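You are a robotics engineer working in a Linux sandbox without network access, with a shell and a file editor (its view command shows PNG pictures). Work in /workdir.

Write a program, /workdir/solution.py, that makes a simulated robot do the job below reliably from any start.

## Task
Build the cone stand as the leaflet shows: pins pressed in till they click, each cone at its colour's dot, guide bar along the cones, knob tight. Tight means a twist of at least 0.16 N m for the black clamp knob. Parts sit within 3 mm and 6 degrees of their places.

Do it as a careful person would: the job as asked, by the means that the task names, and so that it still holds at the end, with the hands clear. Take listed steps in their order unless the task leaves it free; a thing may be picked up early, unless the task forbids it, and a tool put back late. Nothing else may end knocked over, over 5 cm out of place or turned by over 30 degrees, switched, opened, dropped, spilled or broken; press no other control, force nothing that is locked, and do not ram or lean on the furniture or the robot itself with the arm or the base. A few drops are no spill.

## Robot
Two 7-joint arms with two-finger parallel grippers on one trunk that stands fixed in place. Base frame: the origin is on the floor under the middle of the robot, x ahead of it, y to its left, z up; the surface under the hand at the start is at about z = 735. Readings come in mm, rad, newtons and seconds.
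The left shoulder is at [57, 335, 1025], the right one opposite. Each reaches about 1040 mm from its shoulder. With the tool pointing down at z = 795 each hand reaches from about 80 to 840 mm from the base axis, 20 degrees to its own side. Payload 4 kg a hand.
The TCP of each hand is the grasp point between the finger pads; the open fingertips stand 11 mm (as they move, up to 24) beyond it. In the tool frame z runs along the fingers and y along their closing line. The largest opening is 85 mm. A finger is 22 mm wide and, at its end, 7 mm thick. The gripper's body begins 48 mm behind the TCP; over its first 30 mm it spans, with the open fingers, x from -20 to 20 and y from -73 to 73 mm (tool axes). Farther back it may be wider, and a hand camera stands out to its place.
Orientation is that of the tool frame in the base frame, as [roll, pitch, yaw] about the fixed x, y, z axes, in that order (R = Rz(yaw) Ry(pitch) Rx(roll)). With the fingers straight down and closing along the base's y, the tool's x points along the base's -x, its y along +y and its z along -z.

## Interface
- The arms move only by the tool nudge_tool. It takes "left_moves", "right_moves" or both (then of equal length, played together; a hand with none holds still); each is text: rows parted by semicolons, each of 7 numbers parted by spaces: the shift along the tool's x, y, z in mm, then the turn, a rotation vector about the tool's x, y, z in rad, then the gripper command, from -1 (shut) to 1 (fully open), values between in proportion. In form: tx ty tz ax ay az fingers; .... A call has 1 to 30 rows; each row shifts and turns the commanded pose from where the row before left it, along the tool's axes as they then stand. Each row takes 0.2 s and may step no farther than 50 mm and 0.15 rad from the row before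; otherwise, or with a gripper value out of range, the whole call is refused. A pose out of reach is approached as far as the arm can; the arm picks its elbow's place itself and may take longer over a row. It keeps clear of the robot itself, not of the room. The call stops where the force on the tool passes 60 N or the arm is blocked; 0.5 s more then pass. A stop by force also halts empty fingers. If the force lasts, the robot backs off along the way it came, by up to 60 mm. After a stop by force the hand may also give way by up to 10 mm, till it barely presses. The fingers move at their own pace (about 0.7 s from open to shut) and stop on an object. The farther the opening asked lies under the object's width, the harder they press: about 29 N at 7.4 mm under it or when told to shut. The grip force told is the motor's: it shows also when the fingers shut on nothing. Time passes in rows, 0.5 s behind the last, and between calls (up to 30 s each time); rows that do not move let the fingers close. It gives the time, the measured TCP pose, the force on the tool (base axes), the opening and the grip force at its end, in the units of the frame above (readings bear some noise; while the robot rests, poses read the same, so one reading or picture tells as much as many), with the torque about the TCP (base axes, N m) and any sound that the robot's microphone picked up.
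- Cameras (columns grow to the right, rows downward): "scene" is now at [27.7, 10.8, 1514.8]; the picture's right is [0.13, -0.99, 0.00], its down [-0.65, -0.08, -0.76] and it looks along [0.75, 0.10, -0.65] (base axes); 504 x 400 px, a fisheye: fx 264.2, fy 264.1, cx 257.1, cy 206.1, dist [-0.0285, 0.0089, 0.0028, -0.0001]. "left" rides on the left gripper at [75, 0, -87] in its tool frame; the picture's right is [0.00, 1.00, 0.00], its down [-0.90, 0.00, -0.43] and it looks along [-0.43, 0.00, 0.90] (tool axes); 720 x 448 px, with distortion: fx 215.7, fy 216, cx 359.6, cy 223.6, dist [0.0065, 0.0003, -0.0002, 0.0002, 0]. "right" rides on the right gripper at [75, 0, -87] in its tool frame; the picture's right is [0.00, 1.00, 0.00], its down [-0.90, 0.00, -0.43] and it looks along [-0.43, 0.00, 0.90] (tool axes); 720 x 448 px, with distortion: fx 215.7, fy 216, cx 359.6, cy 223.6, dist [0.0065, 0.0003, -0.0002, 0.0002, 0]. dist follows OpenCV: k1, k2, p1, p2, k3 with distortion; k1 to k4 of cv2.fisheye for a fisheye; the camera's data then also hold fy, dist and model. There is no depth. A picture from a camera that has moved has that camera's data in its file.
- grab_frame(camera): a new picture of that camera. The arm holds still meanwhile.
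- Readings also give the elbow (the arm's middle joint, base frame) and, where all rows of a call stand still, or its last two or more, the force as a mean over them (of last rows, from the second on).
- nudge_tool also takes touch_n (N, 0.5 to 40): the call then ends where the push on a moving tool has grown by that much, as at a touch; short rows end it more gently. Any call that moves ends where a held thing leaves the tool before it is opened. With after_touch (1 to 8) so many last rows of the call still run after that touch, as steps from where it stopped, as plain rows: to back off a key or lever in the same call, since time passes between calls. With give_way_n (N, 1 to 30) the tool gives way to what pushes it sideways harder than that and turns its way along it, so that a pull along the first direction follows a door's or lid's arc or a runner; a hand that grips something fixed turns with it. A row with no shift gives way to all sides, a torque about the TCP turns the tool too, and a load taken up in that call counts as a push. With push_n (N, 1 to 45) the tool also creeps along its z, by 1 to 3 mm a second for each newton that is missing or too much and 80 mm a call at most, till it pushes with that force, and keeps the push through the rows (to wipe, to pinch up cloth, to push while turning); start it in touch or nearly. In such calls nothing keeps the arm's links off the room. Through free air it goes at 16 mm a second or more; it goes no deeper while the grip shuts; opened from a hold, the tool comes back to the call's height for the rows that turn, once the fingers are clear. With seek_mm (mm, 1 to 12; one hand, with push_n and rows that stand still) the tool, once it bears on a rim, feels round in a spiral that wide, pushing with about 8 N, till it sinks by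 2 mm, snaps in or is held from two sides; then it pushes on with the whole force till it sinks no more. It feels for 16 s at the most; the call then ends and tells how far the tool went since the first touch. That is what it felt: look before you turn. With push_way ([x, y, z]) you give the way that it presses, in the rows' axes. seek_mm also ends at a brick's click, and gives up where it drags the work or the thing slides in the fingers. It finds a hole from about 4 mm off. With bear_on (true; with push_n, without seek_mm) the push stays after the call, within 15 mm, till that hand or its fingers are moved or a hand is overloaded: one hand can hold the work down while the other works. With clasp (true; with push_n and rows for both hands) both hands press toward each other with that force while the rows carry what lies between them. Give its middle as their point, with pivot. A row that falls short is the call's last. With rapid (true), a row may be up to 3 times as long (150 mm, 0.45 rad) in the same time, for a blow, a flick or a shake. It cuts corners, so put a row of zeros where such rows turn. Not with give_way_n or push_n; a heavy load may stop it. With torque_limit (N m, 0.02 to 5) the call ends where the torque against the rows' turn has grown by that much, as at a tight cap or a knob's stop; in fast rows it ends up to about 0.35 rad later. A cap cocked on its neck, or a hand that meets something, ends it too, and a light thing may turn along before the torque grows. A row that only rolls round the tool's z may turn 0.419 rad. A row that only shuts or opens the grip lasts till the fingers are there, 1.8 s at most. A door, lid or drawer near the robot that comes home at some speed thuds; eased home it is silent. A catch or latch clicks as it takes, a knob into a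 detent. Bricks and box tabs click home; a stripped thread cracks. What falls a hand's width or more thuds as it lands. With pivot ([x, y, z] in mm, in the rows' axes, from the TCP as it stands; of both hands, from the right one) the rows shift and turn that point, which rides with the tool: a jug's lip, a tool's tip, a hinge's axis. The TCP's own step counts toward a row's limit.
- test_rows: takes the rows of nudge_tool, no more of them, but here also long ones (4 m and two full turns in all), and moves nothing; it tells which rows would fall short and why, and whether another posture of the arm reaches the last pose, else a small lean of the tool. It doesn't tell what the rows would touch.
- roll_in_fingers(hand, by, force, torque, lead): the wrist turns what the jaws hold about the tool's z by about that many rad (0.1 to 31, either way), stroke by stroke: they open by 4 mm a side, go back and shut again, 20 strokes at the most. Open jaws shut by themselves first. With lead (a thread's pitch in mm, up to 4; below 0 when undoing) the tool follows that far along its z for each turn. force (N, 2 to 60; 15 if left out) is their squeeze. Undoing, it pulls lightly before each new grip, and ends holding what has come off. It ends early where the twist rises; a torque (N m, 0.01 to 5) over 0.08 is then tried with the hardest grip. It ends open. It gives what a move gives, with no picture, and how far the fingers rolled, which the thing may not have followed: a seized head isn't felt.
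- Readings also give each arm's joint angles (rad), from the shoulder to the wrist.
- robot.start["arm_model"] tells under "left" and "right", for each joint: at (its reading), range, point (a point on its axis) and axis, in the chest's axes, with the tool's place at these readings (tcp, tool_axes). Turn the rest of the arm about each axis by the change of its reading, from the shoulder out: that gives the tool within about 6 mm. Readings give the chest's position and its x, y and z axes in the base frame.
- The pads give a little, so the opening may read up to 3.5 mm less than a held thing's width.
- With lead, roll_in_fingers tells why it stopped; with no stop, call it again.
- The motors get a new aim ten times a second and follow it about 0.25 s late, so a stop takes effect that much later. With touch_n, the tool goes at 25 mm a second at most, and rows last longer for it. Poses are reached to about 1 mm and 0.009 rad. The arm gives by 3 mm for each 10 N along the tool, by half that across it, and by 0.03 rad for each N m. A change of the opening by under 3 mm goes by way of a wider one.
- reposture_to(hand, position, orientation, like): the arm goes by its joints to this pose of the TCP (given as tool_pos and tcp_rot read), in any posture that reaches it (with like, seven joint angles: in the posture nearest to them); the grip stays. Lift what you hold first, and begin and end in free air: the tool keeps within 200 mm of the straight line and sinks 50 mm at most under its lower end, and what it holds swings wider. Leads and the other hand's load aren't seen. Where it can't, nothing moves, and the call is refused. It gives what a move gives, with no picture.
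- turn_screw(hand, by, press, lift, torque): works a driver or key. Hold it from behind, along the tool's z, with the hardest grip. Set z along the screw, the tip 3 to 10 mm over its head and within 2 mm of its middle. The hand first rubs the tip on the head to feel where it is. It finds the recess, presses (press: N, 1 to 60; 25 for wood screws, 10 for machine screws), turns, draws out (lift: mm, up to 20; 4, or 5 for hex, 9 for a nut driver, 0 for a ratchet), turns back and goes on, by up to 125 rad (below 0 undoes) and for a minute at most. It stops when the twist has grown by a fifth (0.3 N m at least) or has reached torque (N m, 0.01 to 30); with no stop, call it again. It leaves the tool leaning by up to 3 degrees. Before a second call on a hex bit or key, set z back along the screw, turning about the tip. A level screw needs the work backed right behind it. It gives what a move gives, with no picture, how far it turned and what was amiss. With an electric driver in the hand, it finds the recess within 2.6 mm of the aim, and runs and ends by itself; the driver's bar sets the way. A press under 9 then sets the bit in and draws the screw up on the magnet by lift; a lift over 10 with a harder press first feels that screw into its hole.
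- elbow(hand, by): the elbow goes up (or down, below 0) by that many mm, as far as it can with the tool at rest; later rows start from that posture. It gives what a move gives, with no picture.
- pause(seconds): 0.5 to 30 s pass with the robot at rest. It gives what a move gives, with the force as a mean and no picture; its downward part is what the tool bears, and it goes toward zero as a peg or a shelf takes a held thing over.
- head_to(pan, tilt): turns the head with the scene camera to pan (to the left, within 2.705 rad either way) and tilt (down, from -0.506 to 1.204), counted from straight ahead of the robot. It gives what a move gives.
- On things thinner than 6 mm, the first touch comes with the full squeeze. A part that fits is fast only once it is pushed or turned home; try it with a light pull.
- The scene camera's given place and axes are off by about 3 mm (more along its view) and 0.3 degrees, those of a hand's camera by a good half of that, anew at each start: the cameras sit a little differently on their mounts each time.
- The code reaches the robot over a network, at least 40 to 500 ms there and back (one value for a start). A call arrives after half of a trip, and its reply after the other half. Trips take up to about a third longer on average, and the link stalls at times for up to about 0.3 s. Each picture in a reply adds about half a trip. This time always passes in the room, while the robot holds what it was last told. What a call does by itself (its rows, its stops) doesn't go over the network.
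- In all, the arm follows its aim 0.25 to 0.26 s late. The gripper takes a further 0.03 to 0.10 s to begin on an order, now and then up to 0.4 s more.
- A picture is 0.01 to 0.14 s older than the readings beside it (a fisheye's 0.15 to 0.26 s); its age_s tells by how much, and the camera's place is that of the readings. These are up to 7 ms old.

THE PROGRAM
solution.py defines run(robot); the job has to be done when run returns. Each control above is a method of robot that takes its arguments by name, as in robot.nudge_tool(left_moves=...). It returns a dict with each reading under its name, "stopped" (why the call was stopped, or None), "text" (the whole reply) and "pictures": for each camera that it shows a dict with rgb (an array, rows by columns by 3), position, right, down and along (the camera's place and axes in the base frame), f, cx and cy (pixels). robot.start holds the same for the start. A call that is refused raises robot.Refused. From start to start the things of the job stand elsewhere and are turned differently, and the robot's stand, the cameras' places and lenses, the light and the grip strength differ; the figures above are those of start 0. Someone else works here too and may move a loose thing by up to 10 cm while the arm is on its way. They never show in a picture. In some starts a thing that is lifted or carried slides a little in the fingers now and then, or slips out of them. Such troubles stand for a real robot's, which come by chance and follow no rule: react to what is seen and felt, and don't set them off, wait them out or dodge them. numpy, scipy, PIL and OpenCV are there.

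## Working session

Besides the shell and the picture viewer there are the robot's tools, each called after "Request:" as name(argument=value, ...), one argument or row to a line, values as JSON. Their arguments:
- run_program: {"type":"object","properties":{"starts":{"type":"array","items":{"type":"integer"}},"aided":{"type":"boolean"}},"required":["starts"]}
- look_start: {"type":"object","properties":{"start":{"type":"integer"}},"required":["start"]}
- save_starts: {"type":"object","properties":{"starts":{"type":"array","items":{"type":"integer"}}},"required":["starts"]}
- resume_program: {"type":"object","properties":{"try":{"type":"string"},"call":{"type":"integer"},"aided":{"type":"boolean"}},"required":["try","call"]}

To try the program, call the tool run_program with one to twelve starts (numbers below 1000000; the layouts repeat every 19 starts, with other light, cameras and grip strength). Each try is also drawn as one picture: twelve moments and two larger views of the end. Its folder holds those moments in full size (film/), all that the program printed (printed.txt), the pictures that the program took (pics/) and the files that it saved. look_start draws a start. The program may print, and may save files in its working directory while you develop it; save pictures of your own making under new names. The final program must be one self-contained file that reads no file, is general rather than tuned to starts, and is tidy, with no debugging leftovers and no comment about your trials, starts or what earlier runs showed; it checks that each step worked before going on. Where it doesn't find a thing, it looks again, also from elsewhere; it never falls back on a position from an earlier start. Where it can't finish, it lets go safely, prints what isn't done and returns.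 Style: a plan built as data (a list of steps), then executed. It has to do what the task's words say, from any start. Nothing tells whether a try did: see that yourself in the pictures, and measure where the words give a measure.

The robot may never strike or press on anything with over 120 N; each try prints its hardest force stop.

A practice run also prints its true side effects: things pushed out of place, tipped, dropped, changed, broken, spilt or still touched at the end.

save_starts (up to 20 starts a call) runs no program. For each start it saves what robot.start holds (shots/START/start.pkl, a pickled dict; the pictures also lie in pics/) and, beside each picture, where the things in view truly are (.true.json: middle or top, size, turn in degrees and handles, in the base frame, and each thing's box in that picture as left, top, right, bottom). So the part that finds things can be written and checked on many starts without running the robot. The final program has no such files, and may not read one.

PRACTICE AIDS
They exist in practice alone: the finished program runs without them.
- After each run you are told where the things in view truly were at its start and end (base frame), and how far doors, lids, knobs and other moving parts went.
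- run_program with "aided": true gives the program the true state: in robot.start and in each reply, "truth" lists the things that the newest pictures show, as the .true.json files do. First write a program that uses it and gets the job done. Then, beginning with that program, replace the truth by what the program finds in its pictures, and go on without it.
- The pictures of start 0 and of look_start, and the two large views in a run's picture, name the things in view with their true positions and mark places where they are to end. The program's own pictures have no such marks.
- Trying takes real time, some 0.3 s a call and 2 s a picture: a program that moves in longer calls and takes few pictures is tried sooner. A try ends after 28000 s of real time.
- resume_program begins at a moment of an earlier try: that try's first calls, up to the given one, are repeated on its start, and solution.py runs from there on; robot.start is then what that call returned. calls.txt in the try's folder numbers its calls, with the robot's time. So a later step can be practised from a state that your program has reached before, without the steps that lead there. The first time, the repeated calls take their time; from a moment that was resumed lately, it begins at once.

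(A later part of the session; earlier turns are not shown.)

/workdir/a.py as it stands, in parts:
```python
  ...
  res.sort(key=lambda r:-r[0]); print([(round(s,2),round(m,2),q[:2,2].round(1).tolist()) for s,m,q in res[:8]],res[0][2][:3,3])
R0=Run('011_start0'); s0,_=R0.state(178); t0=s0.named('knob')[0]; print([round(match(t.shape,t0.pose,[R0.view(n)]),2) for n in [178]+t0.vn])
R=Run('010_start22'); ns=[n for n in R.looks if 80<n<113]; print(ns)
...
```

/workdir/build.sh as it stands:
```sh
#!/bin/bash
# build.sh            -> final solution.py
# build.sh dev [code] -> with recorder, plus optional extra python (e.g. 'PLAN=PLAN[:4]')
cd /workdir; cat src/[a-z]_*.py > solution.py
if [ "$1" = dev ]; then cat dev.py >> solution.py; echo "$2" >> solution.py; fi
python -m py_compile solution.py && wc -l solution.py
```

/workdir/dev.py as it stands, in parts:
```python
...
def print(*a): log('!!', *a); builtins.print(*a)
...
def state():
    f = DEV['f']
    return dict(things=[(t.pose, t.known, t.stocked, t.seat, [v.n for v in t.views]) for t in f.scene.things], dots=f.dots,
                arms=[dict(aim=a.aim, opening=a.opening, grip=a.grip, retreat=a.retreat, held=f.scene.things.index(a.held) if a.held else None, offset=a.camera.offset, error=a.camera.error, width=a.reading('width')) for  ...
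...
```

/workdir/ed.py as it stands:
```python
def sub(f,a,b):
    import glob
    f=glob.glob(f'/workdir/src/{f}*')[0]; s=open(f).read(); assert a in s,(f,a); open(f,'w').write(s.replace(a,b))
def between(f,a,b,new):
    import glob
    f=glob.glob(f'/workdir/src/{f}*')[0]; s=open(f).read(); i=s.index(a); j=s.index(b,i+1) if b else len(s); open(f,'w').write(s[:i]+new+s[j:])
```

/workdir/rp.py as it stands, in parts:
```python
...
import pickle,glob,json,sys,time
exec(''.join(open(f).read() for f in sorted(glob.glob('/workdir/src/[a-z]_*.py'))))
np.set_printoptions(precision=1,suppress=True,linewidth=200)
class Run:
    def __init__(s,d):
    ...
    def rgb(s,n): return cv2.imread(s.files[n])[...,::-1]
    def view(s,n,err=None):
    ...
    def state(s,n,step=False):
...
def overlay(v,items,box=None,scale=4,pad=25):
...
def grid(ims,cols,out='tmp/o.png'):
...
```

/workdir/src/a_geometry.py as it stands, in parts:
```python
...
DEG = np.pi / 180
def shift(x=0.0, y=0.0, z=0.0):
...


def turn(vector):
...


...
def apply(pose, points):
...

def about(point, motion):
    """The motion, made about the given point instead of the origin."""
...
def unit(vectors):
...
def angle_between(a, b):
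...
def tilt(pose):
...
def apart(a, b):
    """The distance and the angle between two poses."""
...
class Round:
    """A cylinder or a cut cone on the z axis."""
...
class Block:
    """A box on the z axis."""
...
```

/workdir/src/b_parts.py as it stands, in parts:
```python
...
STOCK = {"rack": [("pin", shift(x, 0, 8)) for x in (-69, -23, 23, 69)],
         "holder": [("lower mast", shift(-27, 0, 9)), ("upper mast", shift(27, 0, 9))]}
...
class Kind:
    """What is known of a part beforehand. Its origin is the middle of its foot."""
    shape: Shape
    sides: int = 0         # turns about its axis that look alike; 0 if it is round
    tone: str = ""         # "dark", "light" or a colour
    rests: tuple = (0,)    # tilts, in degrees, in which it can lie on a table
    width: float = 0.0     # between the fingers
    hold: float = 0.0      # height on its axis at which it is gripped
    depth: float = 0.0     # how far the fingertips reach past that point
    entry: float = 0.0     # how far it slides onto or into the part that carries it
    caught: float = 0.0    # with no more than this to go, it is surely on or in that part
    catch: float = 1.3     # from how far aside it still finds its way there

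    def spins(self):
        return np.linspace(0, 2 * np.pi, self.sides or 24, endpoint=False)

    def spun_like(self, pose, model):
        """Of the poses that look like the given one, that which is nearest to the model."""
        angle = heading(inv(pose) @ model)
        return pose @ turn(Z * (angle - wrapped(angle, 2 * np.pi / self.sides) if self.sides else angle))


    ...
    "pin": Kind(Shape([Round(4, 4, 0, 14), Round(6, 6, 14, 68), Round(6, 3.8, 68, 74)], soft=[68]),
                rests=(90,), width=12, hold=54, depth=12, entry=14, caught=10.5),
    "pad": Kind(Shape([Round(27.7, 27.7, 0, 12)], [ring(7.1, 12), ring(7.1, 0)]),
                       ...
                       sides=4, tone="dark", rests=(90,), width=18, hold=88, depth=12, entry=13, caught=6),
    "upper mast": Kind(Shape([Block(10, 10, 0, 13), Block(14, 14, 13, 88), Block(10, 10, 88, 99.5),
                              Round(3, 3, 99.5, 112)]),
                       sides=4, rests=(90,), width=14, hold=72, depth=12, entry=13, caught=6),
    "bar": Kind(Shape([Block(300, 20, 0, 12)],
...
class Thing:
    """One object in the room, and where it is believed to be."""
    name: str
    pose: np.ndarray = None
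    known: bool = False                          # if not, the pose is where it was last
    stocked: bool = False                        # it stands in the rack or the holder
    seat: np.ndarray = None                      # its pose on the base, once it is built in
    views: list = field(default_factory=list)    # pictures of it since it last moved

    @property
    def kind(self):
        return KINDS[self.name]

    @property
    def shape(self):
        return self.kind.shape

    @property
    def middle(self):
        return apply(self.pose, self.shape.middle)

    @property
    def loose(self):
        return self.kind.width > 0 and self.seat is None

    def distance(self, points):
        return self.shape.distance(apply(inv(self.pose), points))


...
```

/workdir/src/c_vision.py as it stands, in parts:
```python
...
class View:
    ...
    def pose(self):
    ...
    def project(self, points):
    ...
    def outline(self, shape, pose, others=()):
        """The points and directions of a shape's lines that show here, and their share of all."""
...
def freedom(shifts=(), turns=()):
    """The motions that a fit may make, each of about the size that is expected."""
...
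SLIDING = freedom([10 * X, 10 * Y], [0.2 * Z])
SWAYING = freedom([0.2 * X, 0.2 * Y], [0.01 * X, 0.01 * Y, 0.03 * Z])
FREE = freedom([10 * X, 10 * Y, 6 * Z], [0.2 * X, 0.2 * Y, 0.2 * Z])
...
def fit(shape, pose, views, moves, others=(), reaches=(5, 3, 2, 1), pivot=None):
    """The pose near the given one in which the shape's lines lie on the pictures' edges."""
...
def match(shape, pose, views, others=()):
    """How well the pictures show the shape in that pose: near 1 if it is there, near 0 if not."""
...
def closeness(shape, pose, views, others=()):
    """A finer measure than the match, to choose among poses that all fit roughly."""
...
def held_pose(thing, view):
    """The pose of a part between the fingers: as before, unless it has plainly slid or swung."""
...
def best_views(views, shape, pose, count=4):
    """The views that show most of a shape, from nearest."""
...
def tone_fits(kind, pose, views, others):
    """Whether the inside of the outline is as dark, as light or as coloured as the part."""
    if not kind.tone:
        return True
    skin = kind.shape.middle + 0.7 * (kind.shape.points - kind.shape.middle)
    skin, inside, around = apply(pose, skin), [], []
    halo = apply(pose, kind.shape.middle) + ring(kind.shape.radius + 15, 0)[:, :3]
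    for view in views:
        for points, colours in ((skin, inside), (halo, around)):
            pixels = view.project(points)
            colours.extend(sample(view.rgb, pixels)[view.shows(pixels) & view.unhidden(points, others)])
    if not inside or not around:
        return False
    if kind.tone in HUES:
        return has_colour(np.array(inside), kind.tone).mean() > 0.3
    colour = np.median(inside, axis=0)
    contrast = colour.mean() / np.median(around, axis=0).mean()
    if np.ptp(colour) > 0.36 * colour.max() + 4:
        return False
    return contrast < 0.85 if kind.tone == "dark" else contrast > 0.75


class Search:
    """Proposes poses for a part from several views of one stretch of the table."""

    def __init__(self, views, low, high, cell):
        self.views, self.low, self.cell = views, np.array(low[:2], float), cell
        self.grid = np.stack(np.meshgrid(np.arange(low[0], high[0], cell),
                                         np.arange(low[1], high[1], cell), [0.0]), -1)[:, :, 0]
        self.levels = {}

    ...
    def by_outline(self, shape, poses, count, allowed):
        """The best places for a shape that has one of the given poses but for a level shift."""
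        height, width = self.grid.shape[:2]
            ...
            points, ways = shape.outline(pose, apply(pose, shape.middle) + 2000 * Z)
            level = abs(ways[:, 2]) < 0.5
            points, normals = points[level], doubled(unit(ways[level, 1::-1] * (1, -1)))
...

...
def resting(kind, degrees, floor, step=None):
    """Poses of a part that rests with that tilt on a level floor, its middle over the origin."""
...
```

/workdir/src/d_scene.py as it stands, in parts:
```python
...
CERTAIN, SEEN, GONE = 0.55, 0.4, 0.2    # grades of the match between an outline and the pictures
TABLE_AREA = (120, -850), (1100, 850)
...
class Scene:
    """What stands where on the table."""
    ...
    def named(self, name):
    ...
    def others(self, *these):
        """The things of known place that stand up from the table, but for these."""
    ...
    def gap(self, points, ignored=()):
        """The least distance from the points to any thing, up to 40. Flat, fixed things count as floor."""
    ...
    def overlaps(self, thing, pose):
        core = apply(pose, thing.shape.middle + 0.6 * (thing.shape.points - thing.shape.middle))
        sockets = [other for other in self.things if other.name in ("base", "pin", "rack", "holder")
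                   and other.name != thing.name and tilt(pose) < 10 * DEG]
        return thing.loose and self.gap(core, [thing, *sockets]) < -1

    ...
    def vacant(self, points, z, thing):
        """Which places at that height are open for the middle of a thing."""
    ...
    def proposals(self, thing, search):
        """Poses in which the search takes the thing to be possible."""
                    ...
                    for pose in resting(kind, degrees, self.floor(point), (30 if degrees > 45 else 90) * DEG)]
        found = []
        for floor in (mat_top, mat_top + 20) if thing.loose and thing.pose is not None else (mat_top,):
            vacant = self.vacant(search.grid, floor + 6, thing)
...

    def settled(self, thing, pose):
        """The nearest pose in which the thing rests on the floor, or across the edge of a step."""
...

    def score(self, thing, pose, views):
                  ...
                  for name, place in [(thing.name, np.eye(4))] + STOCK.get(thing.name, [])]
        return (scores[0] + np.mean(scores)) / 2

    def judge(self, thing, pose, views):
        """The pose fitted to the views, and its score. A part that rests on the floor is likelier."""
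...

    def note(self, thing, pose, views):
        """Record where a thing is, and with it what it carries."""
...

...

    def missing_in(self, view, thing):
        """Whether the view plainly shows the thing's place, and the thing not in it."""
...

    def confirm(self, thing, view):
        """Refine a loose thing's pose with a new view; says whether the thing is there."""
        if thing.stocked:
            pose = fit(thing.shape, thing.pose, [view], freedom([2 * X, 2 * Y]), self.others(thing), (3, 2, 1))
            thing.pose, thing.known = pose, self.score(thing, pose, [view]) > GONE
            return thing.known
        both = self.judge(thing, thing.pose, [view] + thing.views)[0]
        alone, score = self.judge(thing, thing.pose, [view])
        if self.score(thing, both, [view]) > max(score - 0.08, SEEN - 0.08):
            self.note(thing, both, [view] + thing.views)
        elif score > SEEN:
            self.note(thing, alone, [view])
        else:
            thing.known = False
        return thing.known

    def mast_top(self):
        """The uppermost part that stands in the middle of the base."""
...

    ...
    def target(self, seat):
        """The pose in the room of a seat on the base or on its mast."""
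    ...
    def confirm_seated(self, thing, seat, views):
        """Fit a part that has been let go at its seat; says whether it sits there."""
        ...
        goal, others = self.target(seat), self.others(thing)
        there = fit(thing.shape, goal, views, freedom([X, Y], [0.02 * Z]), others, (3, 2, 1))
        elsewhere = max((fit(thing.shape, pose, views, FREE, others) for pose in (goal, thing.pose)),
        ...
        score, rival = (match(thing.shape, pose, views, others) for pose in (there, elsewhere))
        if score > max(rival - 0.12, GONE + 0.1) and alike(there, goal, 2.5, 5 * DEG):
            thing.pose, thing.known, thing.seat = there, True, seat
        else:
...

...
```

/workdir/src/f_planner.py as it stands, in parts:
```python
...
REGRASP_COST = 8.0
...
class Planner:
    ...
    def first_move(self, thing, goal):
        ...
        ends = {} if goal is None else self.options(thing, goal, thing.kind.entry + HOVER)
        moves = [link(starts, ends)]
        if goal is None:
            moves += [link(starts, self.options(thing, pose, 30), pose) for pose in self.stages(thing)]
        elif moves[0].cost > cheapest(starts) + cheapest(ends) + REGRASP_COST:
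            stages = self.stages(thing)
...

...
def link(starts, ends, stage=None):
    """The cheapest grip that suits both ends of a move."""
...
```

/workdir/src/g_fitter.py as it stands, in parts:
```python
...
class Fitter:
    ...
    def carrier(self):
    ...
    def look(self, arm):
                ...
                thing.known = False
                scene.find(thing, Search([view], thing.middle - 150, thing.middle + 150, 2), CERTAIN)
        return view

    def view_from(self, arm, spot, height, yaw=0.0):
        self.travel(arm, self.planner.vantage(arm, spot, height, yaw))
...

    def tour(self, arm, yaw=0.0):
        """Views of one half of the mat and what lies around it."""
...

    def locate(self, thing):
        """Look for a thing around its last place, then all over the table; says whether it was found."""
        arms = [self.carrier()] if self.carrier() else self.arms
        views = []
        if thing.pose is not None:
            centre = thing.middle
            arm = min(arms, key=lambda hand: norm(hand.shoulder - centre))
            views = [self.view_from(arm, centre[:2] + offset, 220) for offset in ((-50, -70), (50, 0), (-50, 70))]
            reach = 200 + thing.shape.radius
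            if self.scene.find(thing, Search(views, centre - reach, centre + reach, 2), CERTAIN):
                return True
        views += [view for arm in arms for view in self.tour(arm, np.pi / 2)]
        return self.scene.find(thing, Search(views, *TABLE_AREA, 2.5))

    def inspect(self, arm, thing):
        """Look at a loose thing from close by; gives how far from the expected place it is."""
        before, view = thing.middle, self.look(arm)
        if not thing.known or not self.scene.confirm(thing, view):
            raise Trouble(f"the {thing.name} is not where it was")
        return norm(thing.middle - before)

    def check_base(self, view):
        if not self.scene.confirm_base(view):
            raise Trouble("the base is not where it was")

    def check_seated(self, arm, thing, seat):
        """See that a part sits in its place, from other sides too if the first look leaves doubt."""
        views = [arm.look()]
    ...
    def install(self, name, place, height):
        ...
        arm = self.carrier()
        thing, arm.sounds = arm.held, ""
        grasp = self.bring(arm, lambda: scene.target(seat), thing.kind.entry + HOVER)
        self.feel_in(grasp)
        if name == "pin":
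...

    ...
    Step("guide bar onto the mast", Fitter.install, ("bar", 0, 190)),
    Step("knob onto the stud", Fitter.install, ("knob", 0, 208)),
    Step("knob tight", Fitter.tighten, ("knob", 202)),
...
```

```bash
cd /workdir && cat > tmp/e.py <<'EOF'
import sys; sys.path.insert(0,'/workdir')
from ed import *
sub('b_','''Block(10, 10, 88, 99.5),
                              Round(3, 3, 99.5, 112)]),''','''Block(10, 10, 88, 98.5),
                              Round(3, 3, 98.5, 111), Round(3, 1.8, 111, 112)], soft=[111]),''')
sub('d_','max(rival - 0.12, GONE + 0.1)','max(rival - 0.12, GONE + 0.05)')
EOF
python tmp/e.py; cat > tmp/v.py <<'EOF'
import sys; sys.path.insert(0,'/workdir')
from rp import *
R=Run('011_start24'); sc,_=R.state(290); k=sc.things[-1]; print(k.pose, sc.leaflet.pose, sc.mat.pose[:3,3])
for o in sc.others(k): 
    g=o.distance(apply(k.pose,k.shape.points)).min()
    if g<90: print(o.name,round(g,1))
ims=[overlay(R.view(n),[(k.shape,k.pose),(sc.leaflet.shape,sc.leaflet.pose)],(0,0,720,448),1) for n in k.vn]
grid(ims,2)
EOF
python tmp/v.py
```

```text
[[  0.8   0.1  -0.5 658.7]
 [ -0.4   0.8  -0.4 299. ]
 [  0.4   0.5   0.7 740.4]
 [  0.    0.    0.    1. ]] [[ -0.2   0.8   0.5 627.1]
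 [ -1.   -0.2  -0.1 121. ]
 [  0.   -0.5   0.9 739. ]
 [  0.    0.    0.    1. ]] [368.4  39.4 735. ]
leaflet 0.5
blue cone 80.2
```

View /workdir/tmp/o.png

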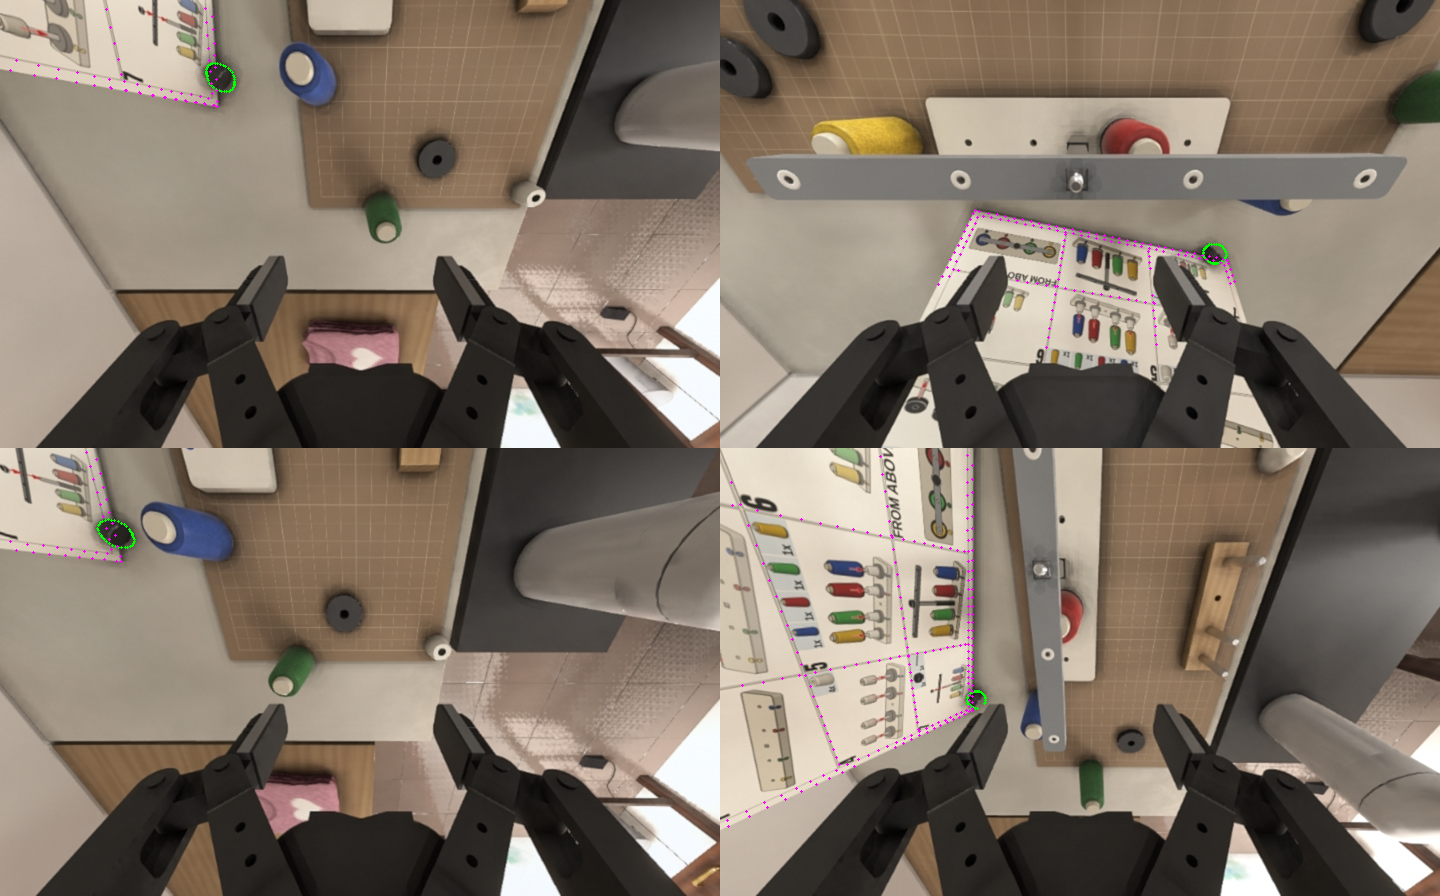

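```bash
cd /workdir && cat > tmp/e.py <<'EOF'
import sys; sys.path.insert(0,'/workdir')
from ed import *
sub('c_','''SWAYING = ''','''SHIFTING = freedom([10 * X, 10 * Y, 6 * Z])
SOCKETED = freedom([1.5 * X, 1.5 * Y], [0.02 * Z])
SWAYING = ''')
sub('c_','level = abs(ways[:, 2]) < 0.5','level = abs(ways[:, 2]) < 0.7')
sub('b_','''    stocked: bool = False                        # it stands in the rack or the holder
''','''    sockets: list = field(default_factory=list)  # poses in which a hole or a pin may keep it upright
    socketed: bool = False                       # it is in one of them
''')
for f in 'defg':
    import glob
    p=glob.glob(f'/workdir/src/{f}_*')[0]; s=open(p).read(); open(p,'w').write(s.replace('.stocked','.socketed'))
sub('d_','''        sockets = [other for other in self.things if other.name in ("base", "pin", "rack", "holder")
                   and other.name != thing.name and tilt(pose) < 10 * DEG]
        return thing.loose and self.gap(core, [thing, *sockets]) < -1''','''        return thing.loose and self.gap(core, [thing]) < -1''')
between('d_','    def note(self','    def missing_in','''    def polished(self, thing, result, views):
        """A loose thing's pose and score, after trying whether it is tilted otherwise than it seemed."""
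        shape, others, pose = thing.shape, self.others(thing), result[0]
        views = best_views(views, shape, pose)
        tilts = [turn(size * turn(Z * way * DEG)[:3, 0]) for size in (0.2, 0.45) for way in range(0, 360, 60)]
        starts = [about(apply(pose, Z * thing.kind.hold), change) @ pose for change in tilts]
        results = [self.judge(thing, fit(shape, start, views, SHIFTING, others, (4, 2)), views) for start in starts]
        results = [result] + [other for other in results if not self.overlaps(thing, other[0])]
        return max(results, key=lambda other: other[1] + 0.5 * closeness(shape, other[0], views, others))

    def note(self, thing, pose, views, socketed=False):
        """Record where a thing is, and with it what it carries."""
        if thing is self.base:
            for part in self.things:
                if part.seat is not None:
                    part.pose = pose @ inv(thing.pose) @ part.pose
        thing.pose, thing.views = pose, best_views(views, thing.shape, pose)
        thing.known, thing.socketed = True, socketed
        for name, place in STOCK.get(thing.name, []):
            part = next(part for part in self.named(name) if not part.known)
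            part.sockets.append(pose @ place)
            self.note(part, pose @ place, views, socketed=True)

    def in_socket(self, thing, socket, views, least):
        """Whether a part is to be seen in that socket."""
        views = best_views(views, thing.shape, socket)
        pose = fit(thing.shape, socket, views, SOCKETED, self.others(thing), (3, 2, 1))
        if self.score(thing, pose, views) < least:
            return False
        self.note(thing, pose, views, socketed=True)
        return True

    def find(self, thing, search, least=SEEN):
        """Look for a thing in the search's views; says whether it was found."""
        if any(self.in_socket(thing, socket, search.views, SEEN - 0.05) for socket in thing.sockets):
            return True
        poses = self.proposals(thing, search) + [thing.pose] * (thing.pose is not None)
        results = [self.judge(thing, pose, search.views) for pose in poses]
        results = sorted((result for result in results if not self.overlaps(thing, result[0])), key=itemgetter(1))
        if thing.loose:
            results = [self.polished(thing, result, search.views) for result in results[-2:]]
        pose, score = max(results, key=itemgetter(1), default=(None, 0))
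        if score >= least:
            self.note(thing, pose, search.views)
        return score >= least

''')
between('d_','    def confirm(self','    def mast_top','''    def confirm(self, thing, view):
        """Refine a loose thing's pose with a new view; says whether the thing is there."""
        thing.known = False
        if thing.socketed:
            return self.in_socket(thing, thing.pose, [view], GONE)
        (both, _), (alone, score) = (self.polished(thing, self.judge(thing, thing.pose, views), views)
                                     for views in ([view] + thing.views, [view]))
        if self.score(thing, both, [view]) > max(score, SEEN) - 0.08:
            self.note(thing, both, [view] + thing.views)
        elif score > SEEN:
            self.note(thing, alone, [view])
        return thing.known

''')
sub('d_','fit(thing.shape, goal, views, freedom([X, Y], [0.02 * Z]), others, (3, 2, 1))','fit(thing.shape, goal, views, SOCKETED, others, (3, 2, 1))')
between('d_','        found = []\n        for floor in','    def settled','''        lies = [(mat_top, degrees) for degrees in kind.rests]
        if thing.loose and thing.pose is not None:
            lies += [(mat_top + 20, degrees) for degrees in kind.rests]
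            lies += [(mat_top, degrees) for degrees in (55, 72) if kind.rests == (90,)]
        found = [pose for floor, degrees in lies
                 for pose in search.by_outline(kind.shape, resting(kind, degrees, floor),
                                               6 if degrees or kind.sides else 12,
                                               self.vacant(search.grid, floor + 6, thing))]
        end_for_end = about(kind.shape.middle, turn(np.pi * (Z if kind.sides == 1 else X)))
        return found + [pose @ end_for_end for pose in found if kind.sides == 1 or abs(pose[2, 2]) < 0.6]

''')
sub('f_','''        moves = [link(starts, ends)]
''','''        moves = [link(starts, ends)]
        if thing.name == "knob" and tilt(thing.pose) > 10 * DEG:
            moves[0].cost += 10 * REGRASP_COST    # so short a part is gripped crookedly unless it stands
''')
sub('g_','''        thing, arm.sounds = arm.held, ""
''','''        thing, arm.sounds = arm.held, ""
        thing.sockets.append(scene.target(seat))
''')
EOF
python tmp/e.py; sed -i 's/t\.stocked/t.socketed/' dev.py rp.py t7.py; ./build.sh; grep -n "socketed\|sockets" src/*.py | cut -c1-170
```

```text
1752 solution.py
src/b_parts.py:81:    sockets: list = field(default_factory=list)  # poses in which a hole or a pin may keep it upright
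src/b_parts.py:82:    socketed: bool = False                       # it is in one of them
src/d_scene.py:159:    def note(self, thing, pose, views, socketed=False):
src/d_scene.py:166:        thing.known, thing.socketed = True, socketed
src/d_scene.py:169:            part.sockets.append(pose @ place)
src/d_scene.py:170:            self.note(part, pose @ place, views, socketed=True)
src/d_scene.py:178:        self.note(thing, pose, views, socketed=True)
src/d_scene.py:183:        if any(self.in_socket(thing, socket, search.views, SEEN - 0.05) for socket in thing.sockets):
src/d_scene.py:204:        if thing.socketed:
src/e_arm.py:149:        self.held, self.doubt, thing.socketed, thing.views = thing, 0.0, False, []
src/f_planner.py:134:            if gaps[other] < 100 and not other.socketed and self.first_move(other, None).grasp:
src/g_fitter.py:82:            if thing.loose and not thing.socketed and scene.missing_in(view, thing):
src/g_fitter.py:243:        thing.sockets.append(scene.target(seat))
```

```bash
cd /workdir && cat > tmp/e.py <<'EOF'
import sys; sys.path.insert(0,'/workdir')
from ed import *
sub('d_','''        views = best_views(views, thing.shape, socket)
        pose = fit(thing.shape, socket, views, SOCKETED, self.others(thing), (3, 2, 1))
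        if self.score(thing, pose, views) < least:
''','''        views, others = best_views(views, thing.shape, socket), self.others(thing)
        pose = fit(thing.shape, socket, views, SOCKETED, others, (3, 2, 1))
        taken = any(other.name == thing.name and apart(other.pose, socket)[0] < 10 for other in others)
        if taken or self.score(thing, pose, views) < least:
''')
EOF
python tmp/e.py; ./build.sh; (python t4.py > tmp/t4.txt 2>&1 &) ; cat > tmp/v.py <<'EOF'
import sys; sys.path.insert(0,'/workdir')
from rp import *
R=Run('011_start24'); sc,_=R.state(192); k=sc.things[-1]; k.views=[R.view(n) for n in k.vn]
ims=[]
for n in (192,195):
    t0=time.time(); v=R.view(n); ok=sc.confirm(k,v); print(n,ok,k.middle,k.pose[:3,2]*10,tilt(k.pose)/DEG,sc.score(k,k.pose,[v]),time.time()-t0); ims.append(overlay(v,[(k.shape,k.pose)],scale=3))
R=Run('011_start0'); st=[x for x in R.recs if 'step' in x]; i=[x['step'] for x in st].index('knob onto the stud'); ns=[n for n in sorted(R.looks) if st[i]['n']<n<=st[i+1]['n']]
sc,_=R.state(ns[0]); k=sc.things[-1]; k.views=[R.view(n) for n in k.vn]
for n in ns[:2]:
    t0=time.time(); v=R.view(n); ok=sc.confirm(k,v); print(n,ok,k.middle,k.pose[:3,2]*10,tilt(k.pose)/DEG,sc.score(k,k.pose,[v]),time.time()-t0); ims.append(overlay(v,[(k.shape,k.pose)],scale=3))
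sc,h=R.state(ns[2]); v=R.view(ns[2]); p=held_pose(h,v); print(apart(p,h.pose),match(h.shape,p,[v])); ims.append(overlay(v,[(k.shape,p)],scale=3))
sc,h=R.state(ns[3]); v=R.view(ns[3]); k=sc.things[-1]; print(sc.confirm_seated(k,shift(z=208),[v]),match(k.shape,k.pose,[v],sc.others(k))); ims.append(overlay(v,[(k.shape,k.pose)],scale=3))
grid(ims,3)
EOF
python tmp/v.py; grep -n "find \|!!" runs/010_start22/log.txt | tail -8 | cut -c1-150;  grep -n "find \|!!" runs/010_start24/log.txt | tail -5 | cut -c1-150;  grep -n "find \|!!" runs/010_start31/log.txt | tail -8 | cut -c1-150; grep -n "find \|!!" runs/010_start20/log.txt | tail -5 | cut -c1-150
```

```text
1753 solution.py
192 True [ 289.1 -407.1  748.9] [ 0.6 -2.6  9.6] 15.230455806680757 0.6980558472437093 1.850541353225708
195 True [ 288.8 -408.1  747.9] [ 0.2 -3.6  9.3] 21.043534001767107 0.7164394609868391 1.313115119934082
176 True [ 403.2 -489.5  750. ] [ 0. -0. 10.] 0.00011459665254114654 0.5327168463947201 1.9650344848632812
178 True [ 403.2 -489.3  750. ] [-0.  0. 10.] 0.00011459665254114654 0.5644125674791156 1.9385108947753906
(np.float64(1.4999999999984523), np.float64(1.0601867164024202e-17)) 0.6798700634346025
True 0.6004956814882005
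201:!! pin at +135 mm: the right arm fell short
225:!! pin at +135 mm: the right arm fell short
246:!! pin at +135 mm: the right arm fell short
259:  find pin False [538.1 111.2 780.3] t12.4 0.00
281:  find pin True [281.5  40.2 731.8] t91.0 0.52
304:!! pin at +135 mm: the right arm fell short
309:!! Not done: pin at +135 mm; pin at +55 mm
310:!! clock 519.4 real 816
173:!! pin at +135 mm: the pin didn't click
182:  find pin False [480.  239.3 786.8] t0.8 0.00
183:!! pin at +135 mm: the pin is not where it was
187:!! Not done: pin at +135 mm; pin at +55 mm
188:!! clock 271.6 real 546
127:!! pin at +135 mm: the pin is not where it was
136:  find pin False [ 594.6 -189.6  787.8] t2.3 0.00
156:  find pin False [ 594.6 -189.6  787.8] t2.3 0.00
181:!! pin at +135 mm: the pin is not to be seen between the fingers
183:!! pin at +135 mm: the pin is not to be seen between the fingers
185:!! pin at +135 mm: the pin is not to be seen between the fingers
189:!! Not done: pin at +135 mm; pin at +55 mm
190:!! clock 338.5 real 654
148:!! pin at +55 mm: the right arm fell short
161:!! pin at +55 mm: the right arm fell short
170:!! pin at +55 mm: the right arm fell short
189:!! The cone stand is built.
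190:!! clock 329.6 real 654
```

View /workdir/tmp/o.png

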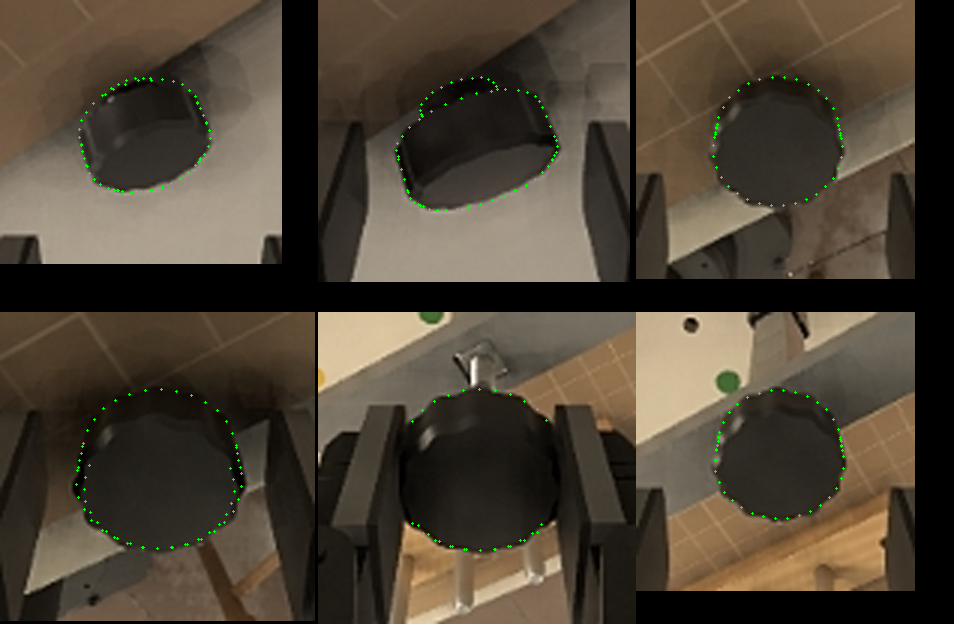

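```bash
cd /workdir && grep -n "look\|find" runs/010_start22/log.txt | sed -n '/^24[0-9]/,/^28[1-9]/p' | awk '{printf "%s ", ($2=="find"?"|":$2)}'; echo; grep -n "look\|find" runs/010_start24/log.txt | tail -7 | awk '{printf "%s ", ($2=="find"?"|":$2)}'; echo;  grep -n "look\|find" runs/010_start31/log.txt | sed -n '/^12[6-9]/,/^156/p' | awk '{printf "%s ", ($2=="find"?"|":$2)}'; echo; cat tmp/t4.txt
```

```text
89 91 | 94 | 109 | 
| 84 86 88 | 91 93 95 97 101 103 105 107 | 
```

```bash
cd /workdir && cat > tmp/p.py <<'EOF'
import sys; sys.path.insert(0,'/workdir')
from rp import *
ims=[]
for d,ns in (('010_start22',[87,89,91]),('010_start24',None),('010_start31',[84,86,88]),('010_start31',[84,86,88,91,93,95,97,101,103,105,107])):
    R=Run(d)
    if ns is None: ns=sorted(R.looks)[-1:]
    sc,_=R.state(ns[-1]); lost=[t for t in sc.named('pin') if not t.known] or [min(sc.named('pin'),key=lambda t:norm(t.middle-sc.base.middle))]; k=lost[0]; k.known=False; k.seat=None
    V=[R.view(n) for n in ns]; c=k.middle; t0=time.time()
    J=[]; j0=Scene.judge
    def j(s,t,p,v): J.append(j0(s,t,p,v)); return J[-1]
    Scene.judge=j
    ok=sc.find(k,Search(V,c-240,c+240,2) if len(ns)<5 else Search(V,*TABLE_AREA,2.5),0); Scene.judge=j0
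    tr=[(x['centre'],x['tilt']) for n in ns for x in R.looks[n]['truth'] if 'pin' in x['name'] and x['tilt']>3][-1:]
    alt=max([r for r in J if norm(apply(r[0],k.shape.middle)-k.middle)>15],key=lambda r:r[1]); flip=max([r[1] for r in J if norm(apply(r[0],k.shape.middle)-k.middle)<15 and r[0][:3,2]@k.pose[:3,2]<0]+[0])
    print(d,ok,k.middle,round(tilt(k.pose)/DEG),round(sc.score(k,k.pose,k.views),2),'flip',round(flip,2),'alt',round(alt[1],2),alt[0][:3,3],tr,round(time.time()-t0))
    ims+=[overlay(v,[(k.shape,k.pose)],scale=3,pad=15) for v in k.views[:2]]
grid(ims,4)
EOF
python tmp/p.py; cat tmp/t4.txt
```

```text
010_start22 True [497.2 -97.7 747. ] 90 0.39 flip 0 alt 0.46 [341.2 187.9 747. ] [] 7
010_start24 True [453.6 229.9 774.8] 69 0.59 flip 0.09 alt 0.35 [539.   97.7 772.3] [] 3
010_start31 True [399.3 -37.6 777.5] 78 0.47 flip 0 alt 0.5 [ 442.6 -346.8  747. ] [] 6
010_start31 True [ 519.9 -119.6  746.9] 90 0.29 flip 0.23 alt 0.27 [ 460.2 -278.3  766.2] [] 15
```

View /workdir/tmp/o.png

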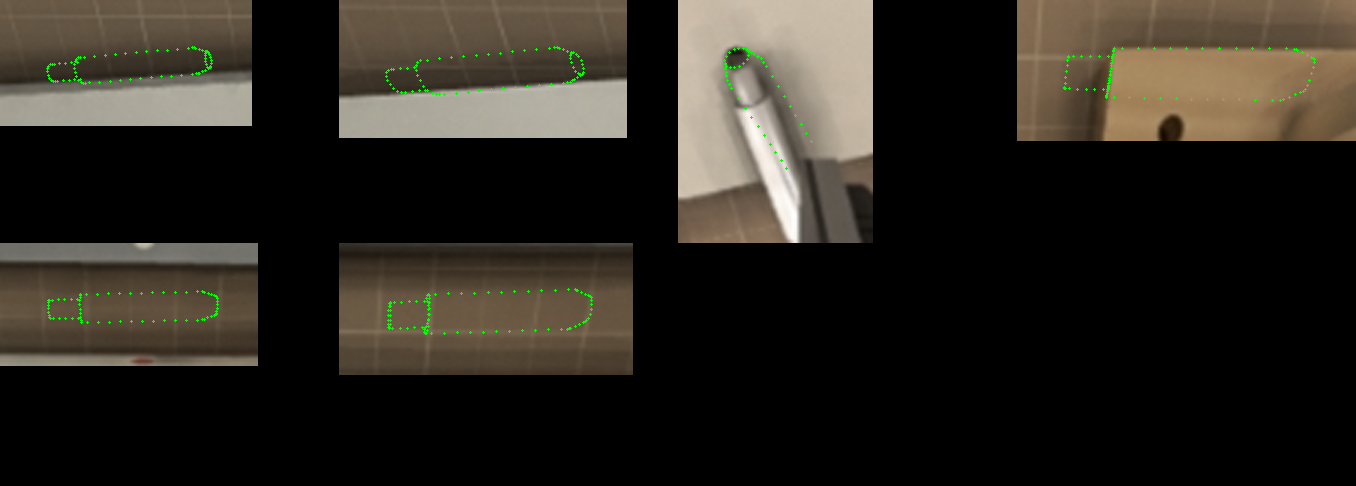

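```bash
cd /workdir && cat > tmp/v.py <<'EOF'
import sys; sys.path.insert(0,'/workdir')
from rp import *
ims=[]
for d,ns in (('010_start22',[87,89,91]),('010_start31',[84,86,88])):
    R=Run(d); ims+=[R.rgb(n)[...,::-1] for n in ns]
    print([(x['name'],x['centre'],x['tilt']) for n in sorted(R.looks)[-12:] for x in R.looks[n]['truth'] if 'pin' in x['name']][:4])
grid([ims[i] for i in (0,3,1,4,2,5)],2)
EOF
python tmp/v.py; cat tmp/t4.txt
```

```text
[]
[]
```

View /workdir/tmp/o.png

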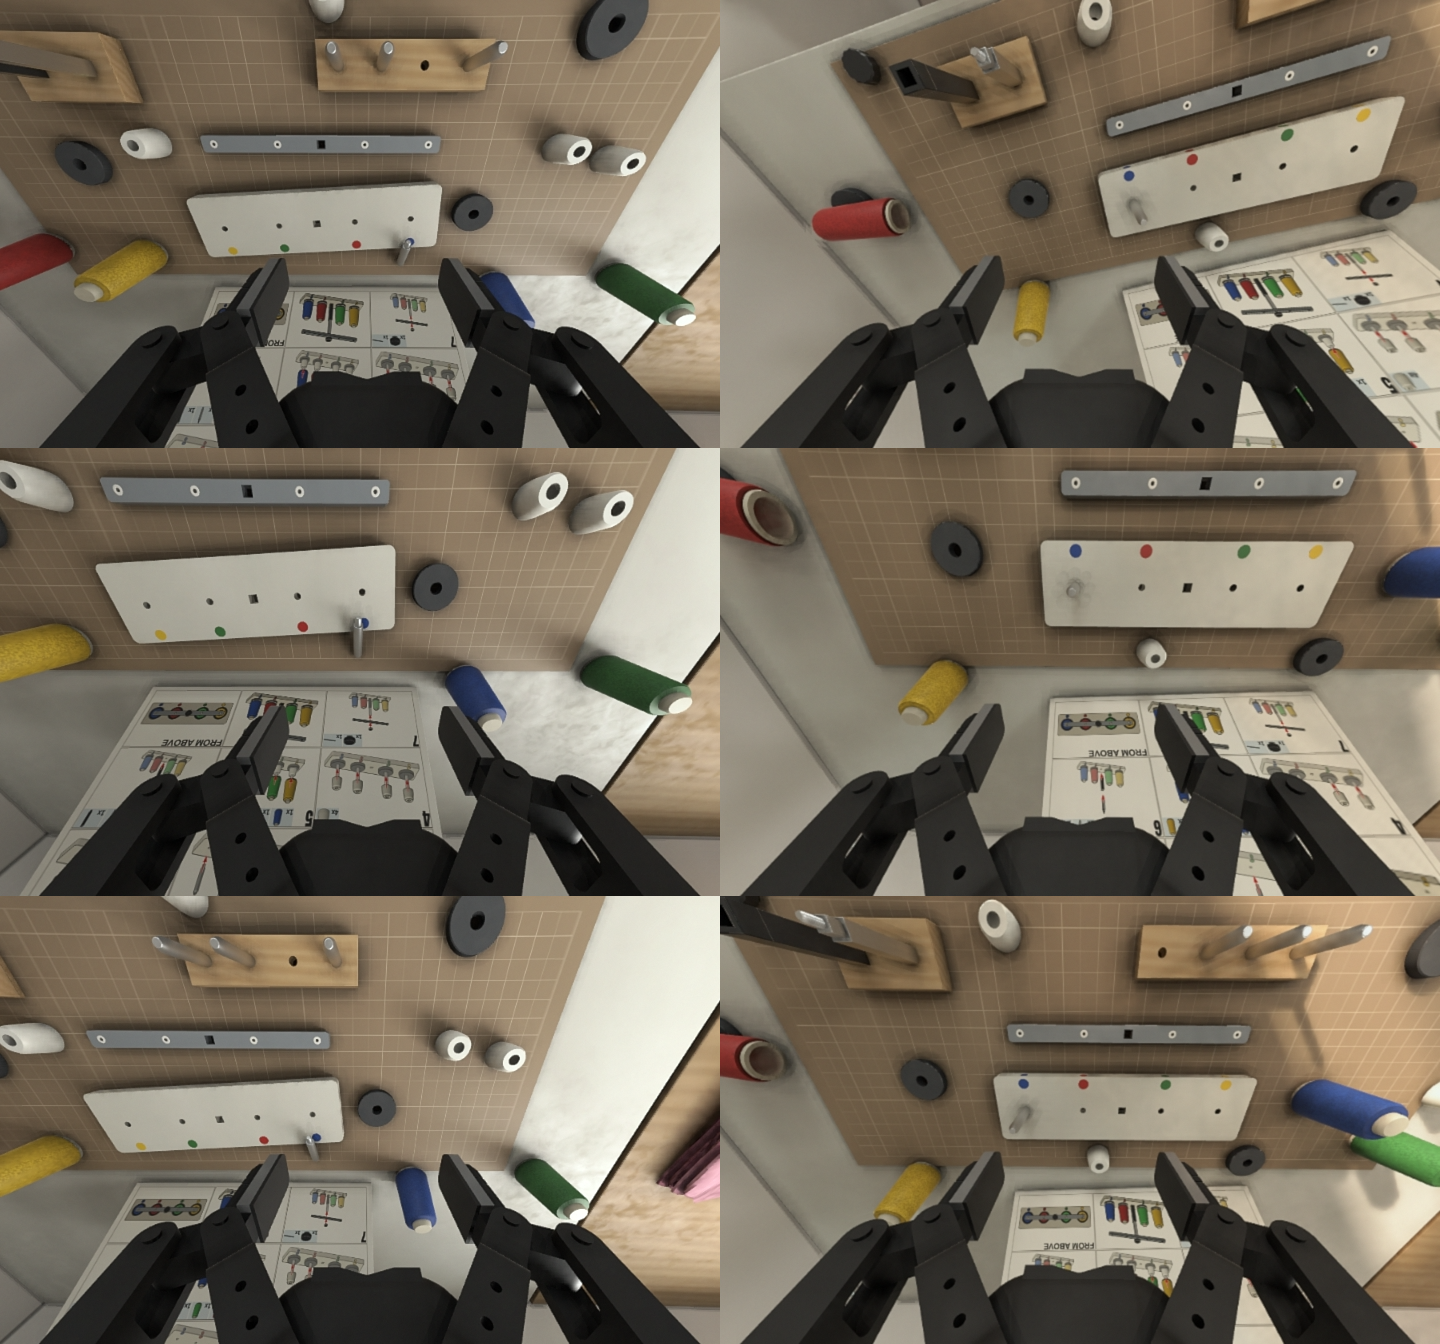

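```bash
cd /workdir && cat > tmp/v.py <<'EOF'
import sys; sys.path.insert(0,'/workdir')
from rp import *
from scipy.optimize import least_squares
R=Run('010_start22'); V=[R.view(n) for n in (87,89,91)]; sc,_=R.state(91); k=[t for t in sc.named('pin') if not t.known][0]
def tri(px): return least_squares(lambda p:np.concatenate([v.project(p[None])[0]-q for v,q in zip(V,px)]),[560,100,760.]).x
a=tri([(409,240),(358,172),(308,240)]); b=tri([(400,264),(358,208),(315,262)]); print(a,b,norm(a-b))
ims=[]
for p,q in ((a,b),(b,a)):
    w=unit(q-p); pose=shift(*(a+b)/2)@turn(unit(np.cross(Z,w))*angle_between(Z,w))@shift(z=-37)
    pose,s=sc.polished(k,sc.judge(k,pose,V),V); print(apply(pose,k.shape.middle),tilt(pose)/DEG,s,match(k.shape,pose,V,sc.others(k)),closeness(k.shape,pose,V,sc.others(k)),sc.overlaps(k,pose))
    ims+=[overlay(v,[(k.shape,pose)],scale=6,pad=12) for v in V]
grid(ims,3)
EOF
python tmp/v.py; cat tmp/t4.txt
```

```text
[568.1 107.5 775.5] [627.8 106.2 746.8] 66.2548229026182
[597.2 106.4 762.8] 120.04795555137174 0.3831298312306113 0.3831298312306113 0.539639812388926 False
[596.7 106.  764.5] 57.02559151189886 0.4020076854820554 0.4020076854820554 0.5394515155265968 False
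```

View /workdir/tmp/o.png

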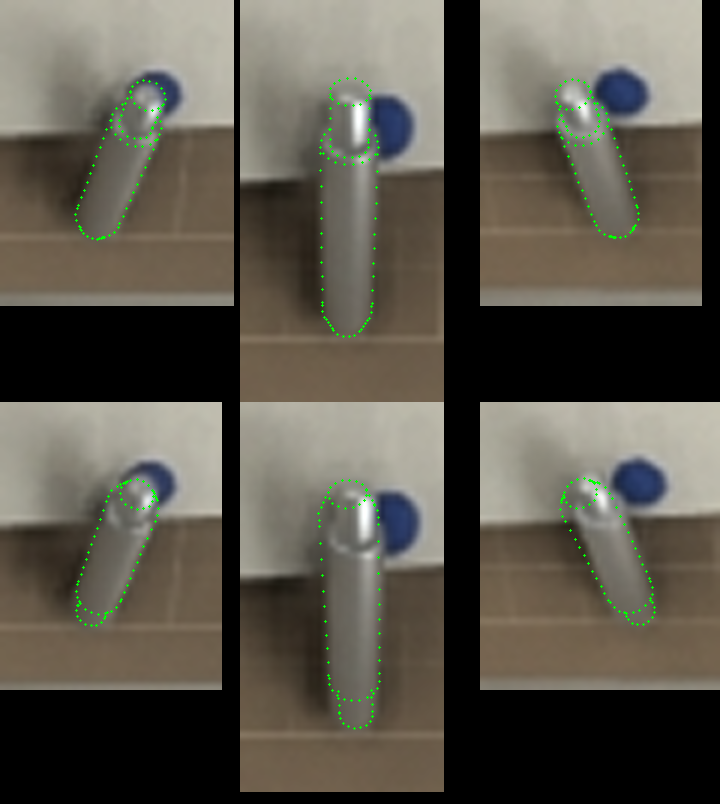

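```bash
cd /workdir && cat tmp/t4.txt; cat > tmp/e.py <<'EOF'
import sys; sys.path.insert(0,'/workdir')
from ed import *
between('d_','        end_for_end = about(kind','    def settled','''        return found + [pose @ turn(Z * np.pi) for pose in found if kind.sides == 1]

''')
sub('d_','6 if degrees or kind.sides else 12,\n','12,\n')
sub('d_','''resting(kind, degrees, floor),
                                               12,
''','''resting(kind, degrees, floor), 12,
''')
sub('d_','''        results = [self.judge(thing, fit(shape, start, views, SHIFTING''','''        starts += [pose @ about(shape.middle, turn(X * np.pi)) @ shift(z=z) for z in (-5, 0, 5)]
        results = [self.judge(thing, fit(shape, start, views, SHIFTING''')
between('d_','    def find(self','    def missing_in','''    def candidates(self, thing, search):
        """The likely poses of a thing with their scores: the best first, and one for each place."""
        poses = self.proposals(thing, search) + [thing.pose] * (thing.pose is not None)
        results, chosen = [self.judge(thing, pose, search.views) for pose in poses], []
        for pose, score in sorted(results, key=itemgetter(1), reverse=True):
            new = all(norm(apply(pose - other, thing.shape.middle)) > 25 for other, _ in chosen)
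            if new and score > GONE and not self.overlaps(thing, pose):
                chosen.append((pose, score))
        return chosen

    def find(self, thing, search, least=SEEN):
        """Look for a thing in the search's views; says whether it was found."""
        if any(self.in_socket(thing, socket, search.views, SEEN - 0.05) for socket in thing.sockets):
            return True
        results = self.candidates(thing, search)
        if thing.loose:
            results = [self.polished(thing, result, search.views) for result in results[:2]]
        pose, score = max(results, key=itemgetter(1), default=(None, 0))
        if score >= least:
            self.note(thing, pose, search.views)
        return score >= least

''')
sub('d_','''        return (scores[0] + np.mean(scores)) / 2
''','''        share = max((view.outline(thing.shape, pose, others)[2] for view in views), default=0)
        return (scores[0] + np.mean(scores)) / 2 * (min(share / 0.6, 1) if thing.loose else 1)
''')
between('g_','    def locate(self','    def inspect','''    def locate(self, thing):
        """Look for a thing around its last place, then all over the table; says whether it was found."""
        views = []
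        if thing.pose is not None:
            centre, reach = thing.middle, 200 + thing.shape.radius
            views += [self.view_from(self.looker(centre), centre[:2] + offset, 220)
                      for offset in ((-50, -70), (50, 0), (-50, 70))]
            if self.close_in(thing, views, centre - reach, centre + reach):
                return True
        views += [view for arm in self.lookers() for view in self.tour(arm, np.pi / 2)]
        return self.close_in(thing, views, *TABLE_AREA) or self.scene.find(thing, Search(views, *TABLE_AREA))

    def close_in(self, thing, views, low, high):
        """Add close views of the likeliest places till the thing is surely found; says whether it was."""
        search = Search(list(views), low, high)
        if self.scene.find(thing, search, CERTAIN):
            return True
        for pose, _ in self.scene.candidates(thing, search)[:3 * thing.loose]:
            spot = apply(pose, thing.shape.middle)
            arm = self.looker(spot)
            with suppress(Trouble):
                views += [self.view_from(arm, spot, 90, arm.sign * yaw) for yaw in (0, np.pi / 2)]
            if self.scene.find(thing, Search(views, spot - 100, spot + 100), (SEEN + CERTAIN) / 2):
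                return True
        return False

''')
sub('g_','''    def view_from(self''','''    def lookers(self):
        """The arms that may go looking: a part is not carried aside for the other hand's sake."""
        return [self.carrier()] if self.carrier() else self.arms

    def looker(self, spot):
        return min(self.lookers(), key=lambda arm: norm(arm.shoulder - spot))

    def view_from(self''')
sub('c_','def __init__(self, views, low, high, cell):','def __init__(self, views, low, high, cell=2.0):')
sub('g_','thing.middle + 150, 2), CERTAIN','thing.middle + 150), CERTAIN')
sub('c_','''    if not kind.tone:
        return True''','''    if not kind.tone or kind.tone == "metal" and tilt(pose) < 45 * DEG:
        return True''')
sub('c_','''    return contrast < 0.85 if kind.tone == "dark" else contrast > 0.75''','''    return {"dark": contrast < 0.85, "light": contrast > 0.75, "metal": True}[kind.tone]''')
sub('b_','# "dark", "light" or a colour','# "dark", "light", a colour, or "metal", which is grey when it lies')
sub('b_','''                rests=(90,), width=12,''','''                tone="metal", rests=(90,), width=12,''')
sub('b_','''sides=4, rests=(90,), width=14''','''sides=4, tone="metal", rests=(90,), width=14''')
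EOF
python tmp/e.py; ./build.sh; cat > tmp/p.py <<'EOF'
import sys; sys.path.insert(0,'/workdir')
from rp import *
for d,ns in (('010_start22',[87,89,91]),('010_start24',None),('010_start31',[84,86,88])):
    R=Run(d)
    if ns is None: ns=sorted(R.looks)[-1:]
    sc,_=R.state(ns[-1]); lost=[t for t in sc.named('pin') if not t.known] or [min(sc.named('pin'),key=lambda t:norm(t.middle-sc.base.middle))]; k=lost[0]; k.known=False; k.seat=None
    V=[R.view(n) for n in ns]; c=k.middle; t0=time.time()
    print(d,[(apply(p,k.shape.middle).round(),round(tilt(p)/DEG),round(s,2)) for p,s in sc.candidates(k,Search(V,c-240,c+240))[:5]],time.time()-t0)
    if d[-2:]=='31':
        s=sc.base.pose@shift(135,0,6); print(sc.in_socket(k,s,V,0),sc.score(k,k.pose,V))
EOF
python tmp/p.py
```

```text
1780 solution.py
010_start22 [(array([590.,  94., 758.]), 69, np.float64(0.29)), (array([ 424., -101.,  747.]), 90, np.float64(0.28)), (array([580.,  64., 767.]), 90, np.float64(0.26)), (array([389., 154., 769.]), 66, np.float64(0.24)), (array([389.,  33., 765.]), 62, np.float64(0.23))] 6.039321184158325
010_start24 [(array([423., 235., 767.]), 90, np.float64(0.41)), (array([535., 149., 773.]), 75, np.float64(0.33)), (array([489., 238., 769.]), 86, np.float64(0.31)), (array([549., 134., 747.]), 90, np.float64(0.27)), (array([548., 226., 747.]), 90, np.float64(0.26))] 2.549595832824707
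010_start31 [(array([438., -23., 747.]), 90, np.float64(0.29)), (array([ 451., -337.,  747.]), 90, np.float64(0.28)), (array([439.,  17., 747.]), 90, np.float64(0.26)), (array([535.,  25., 747.]), 90, np.float64(0.26)), (array([ 520., -120.,  747.]), 90, np.float64(0.26))] 6.4012579917907715
True 0.4118755336575256
```

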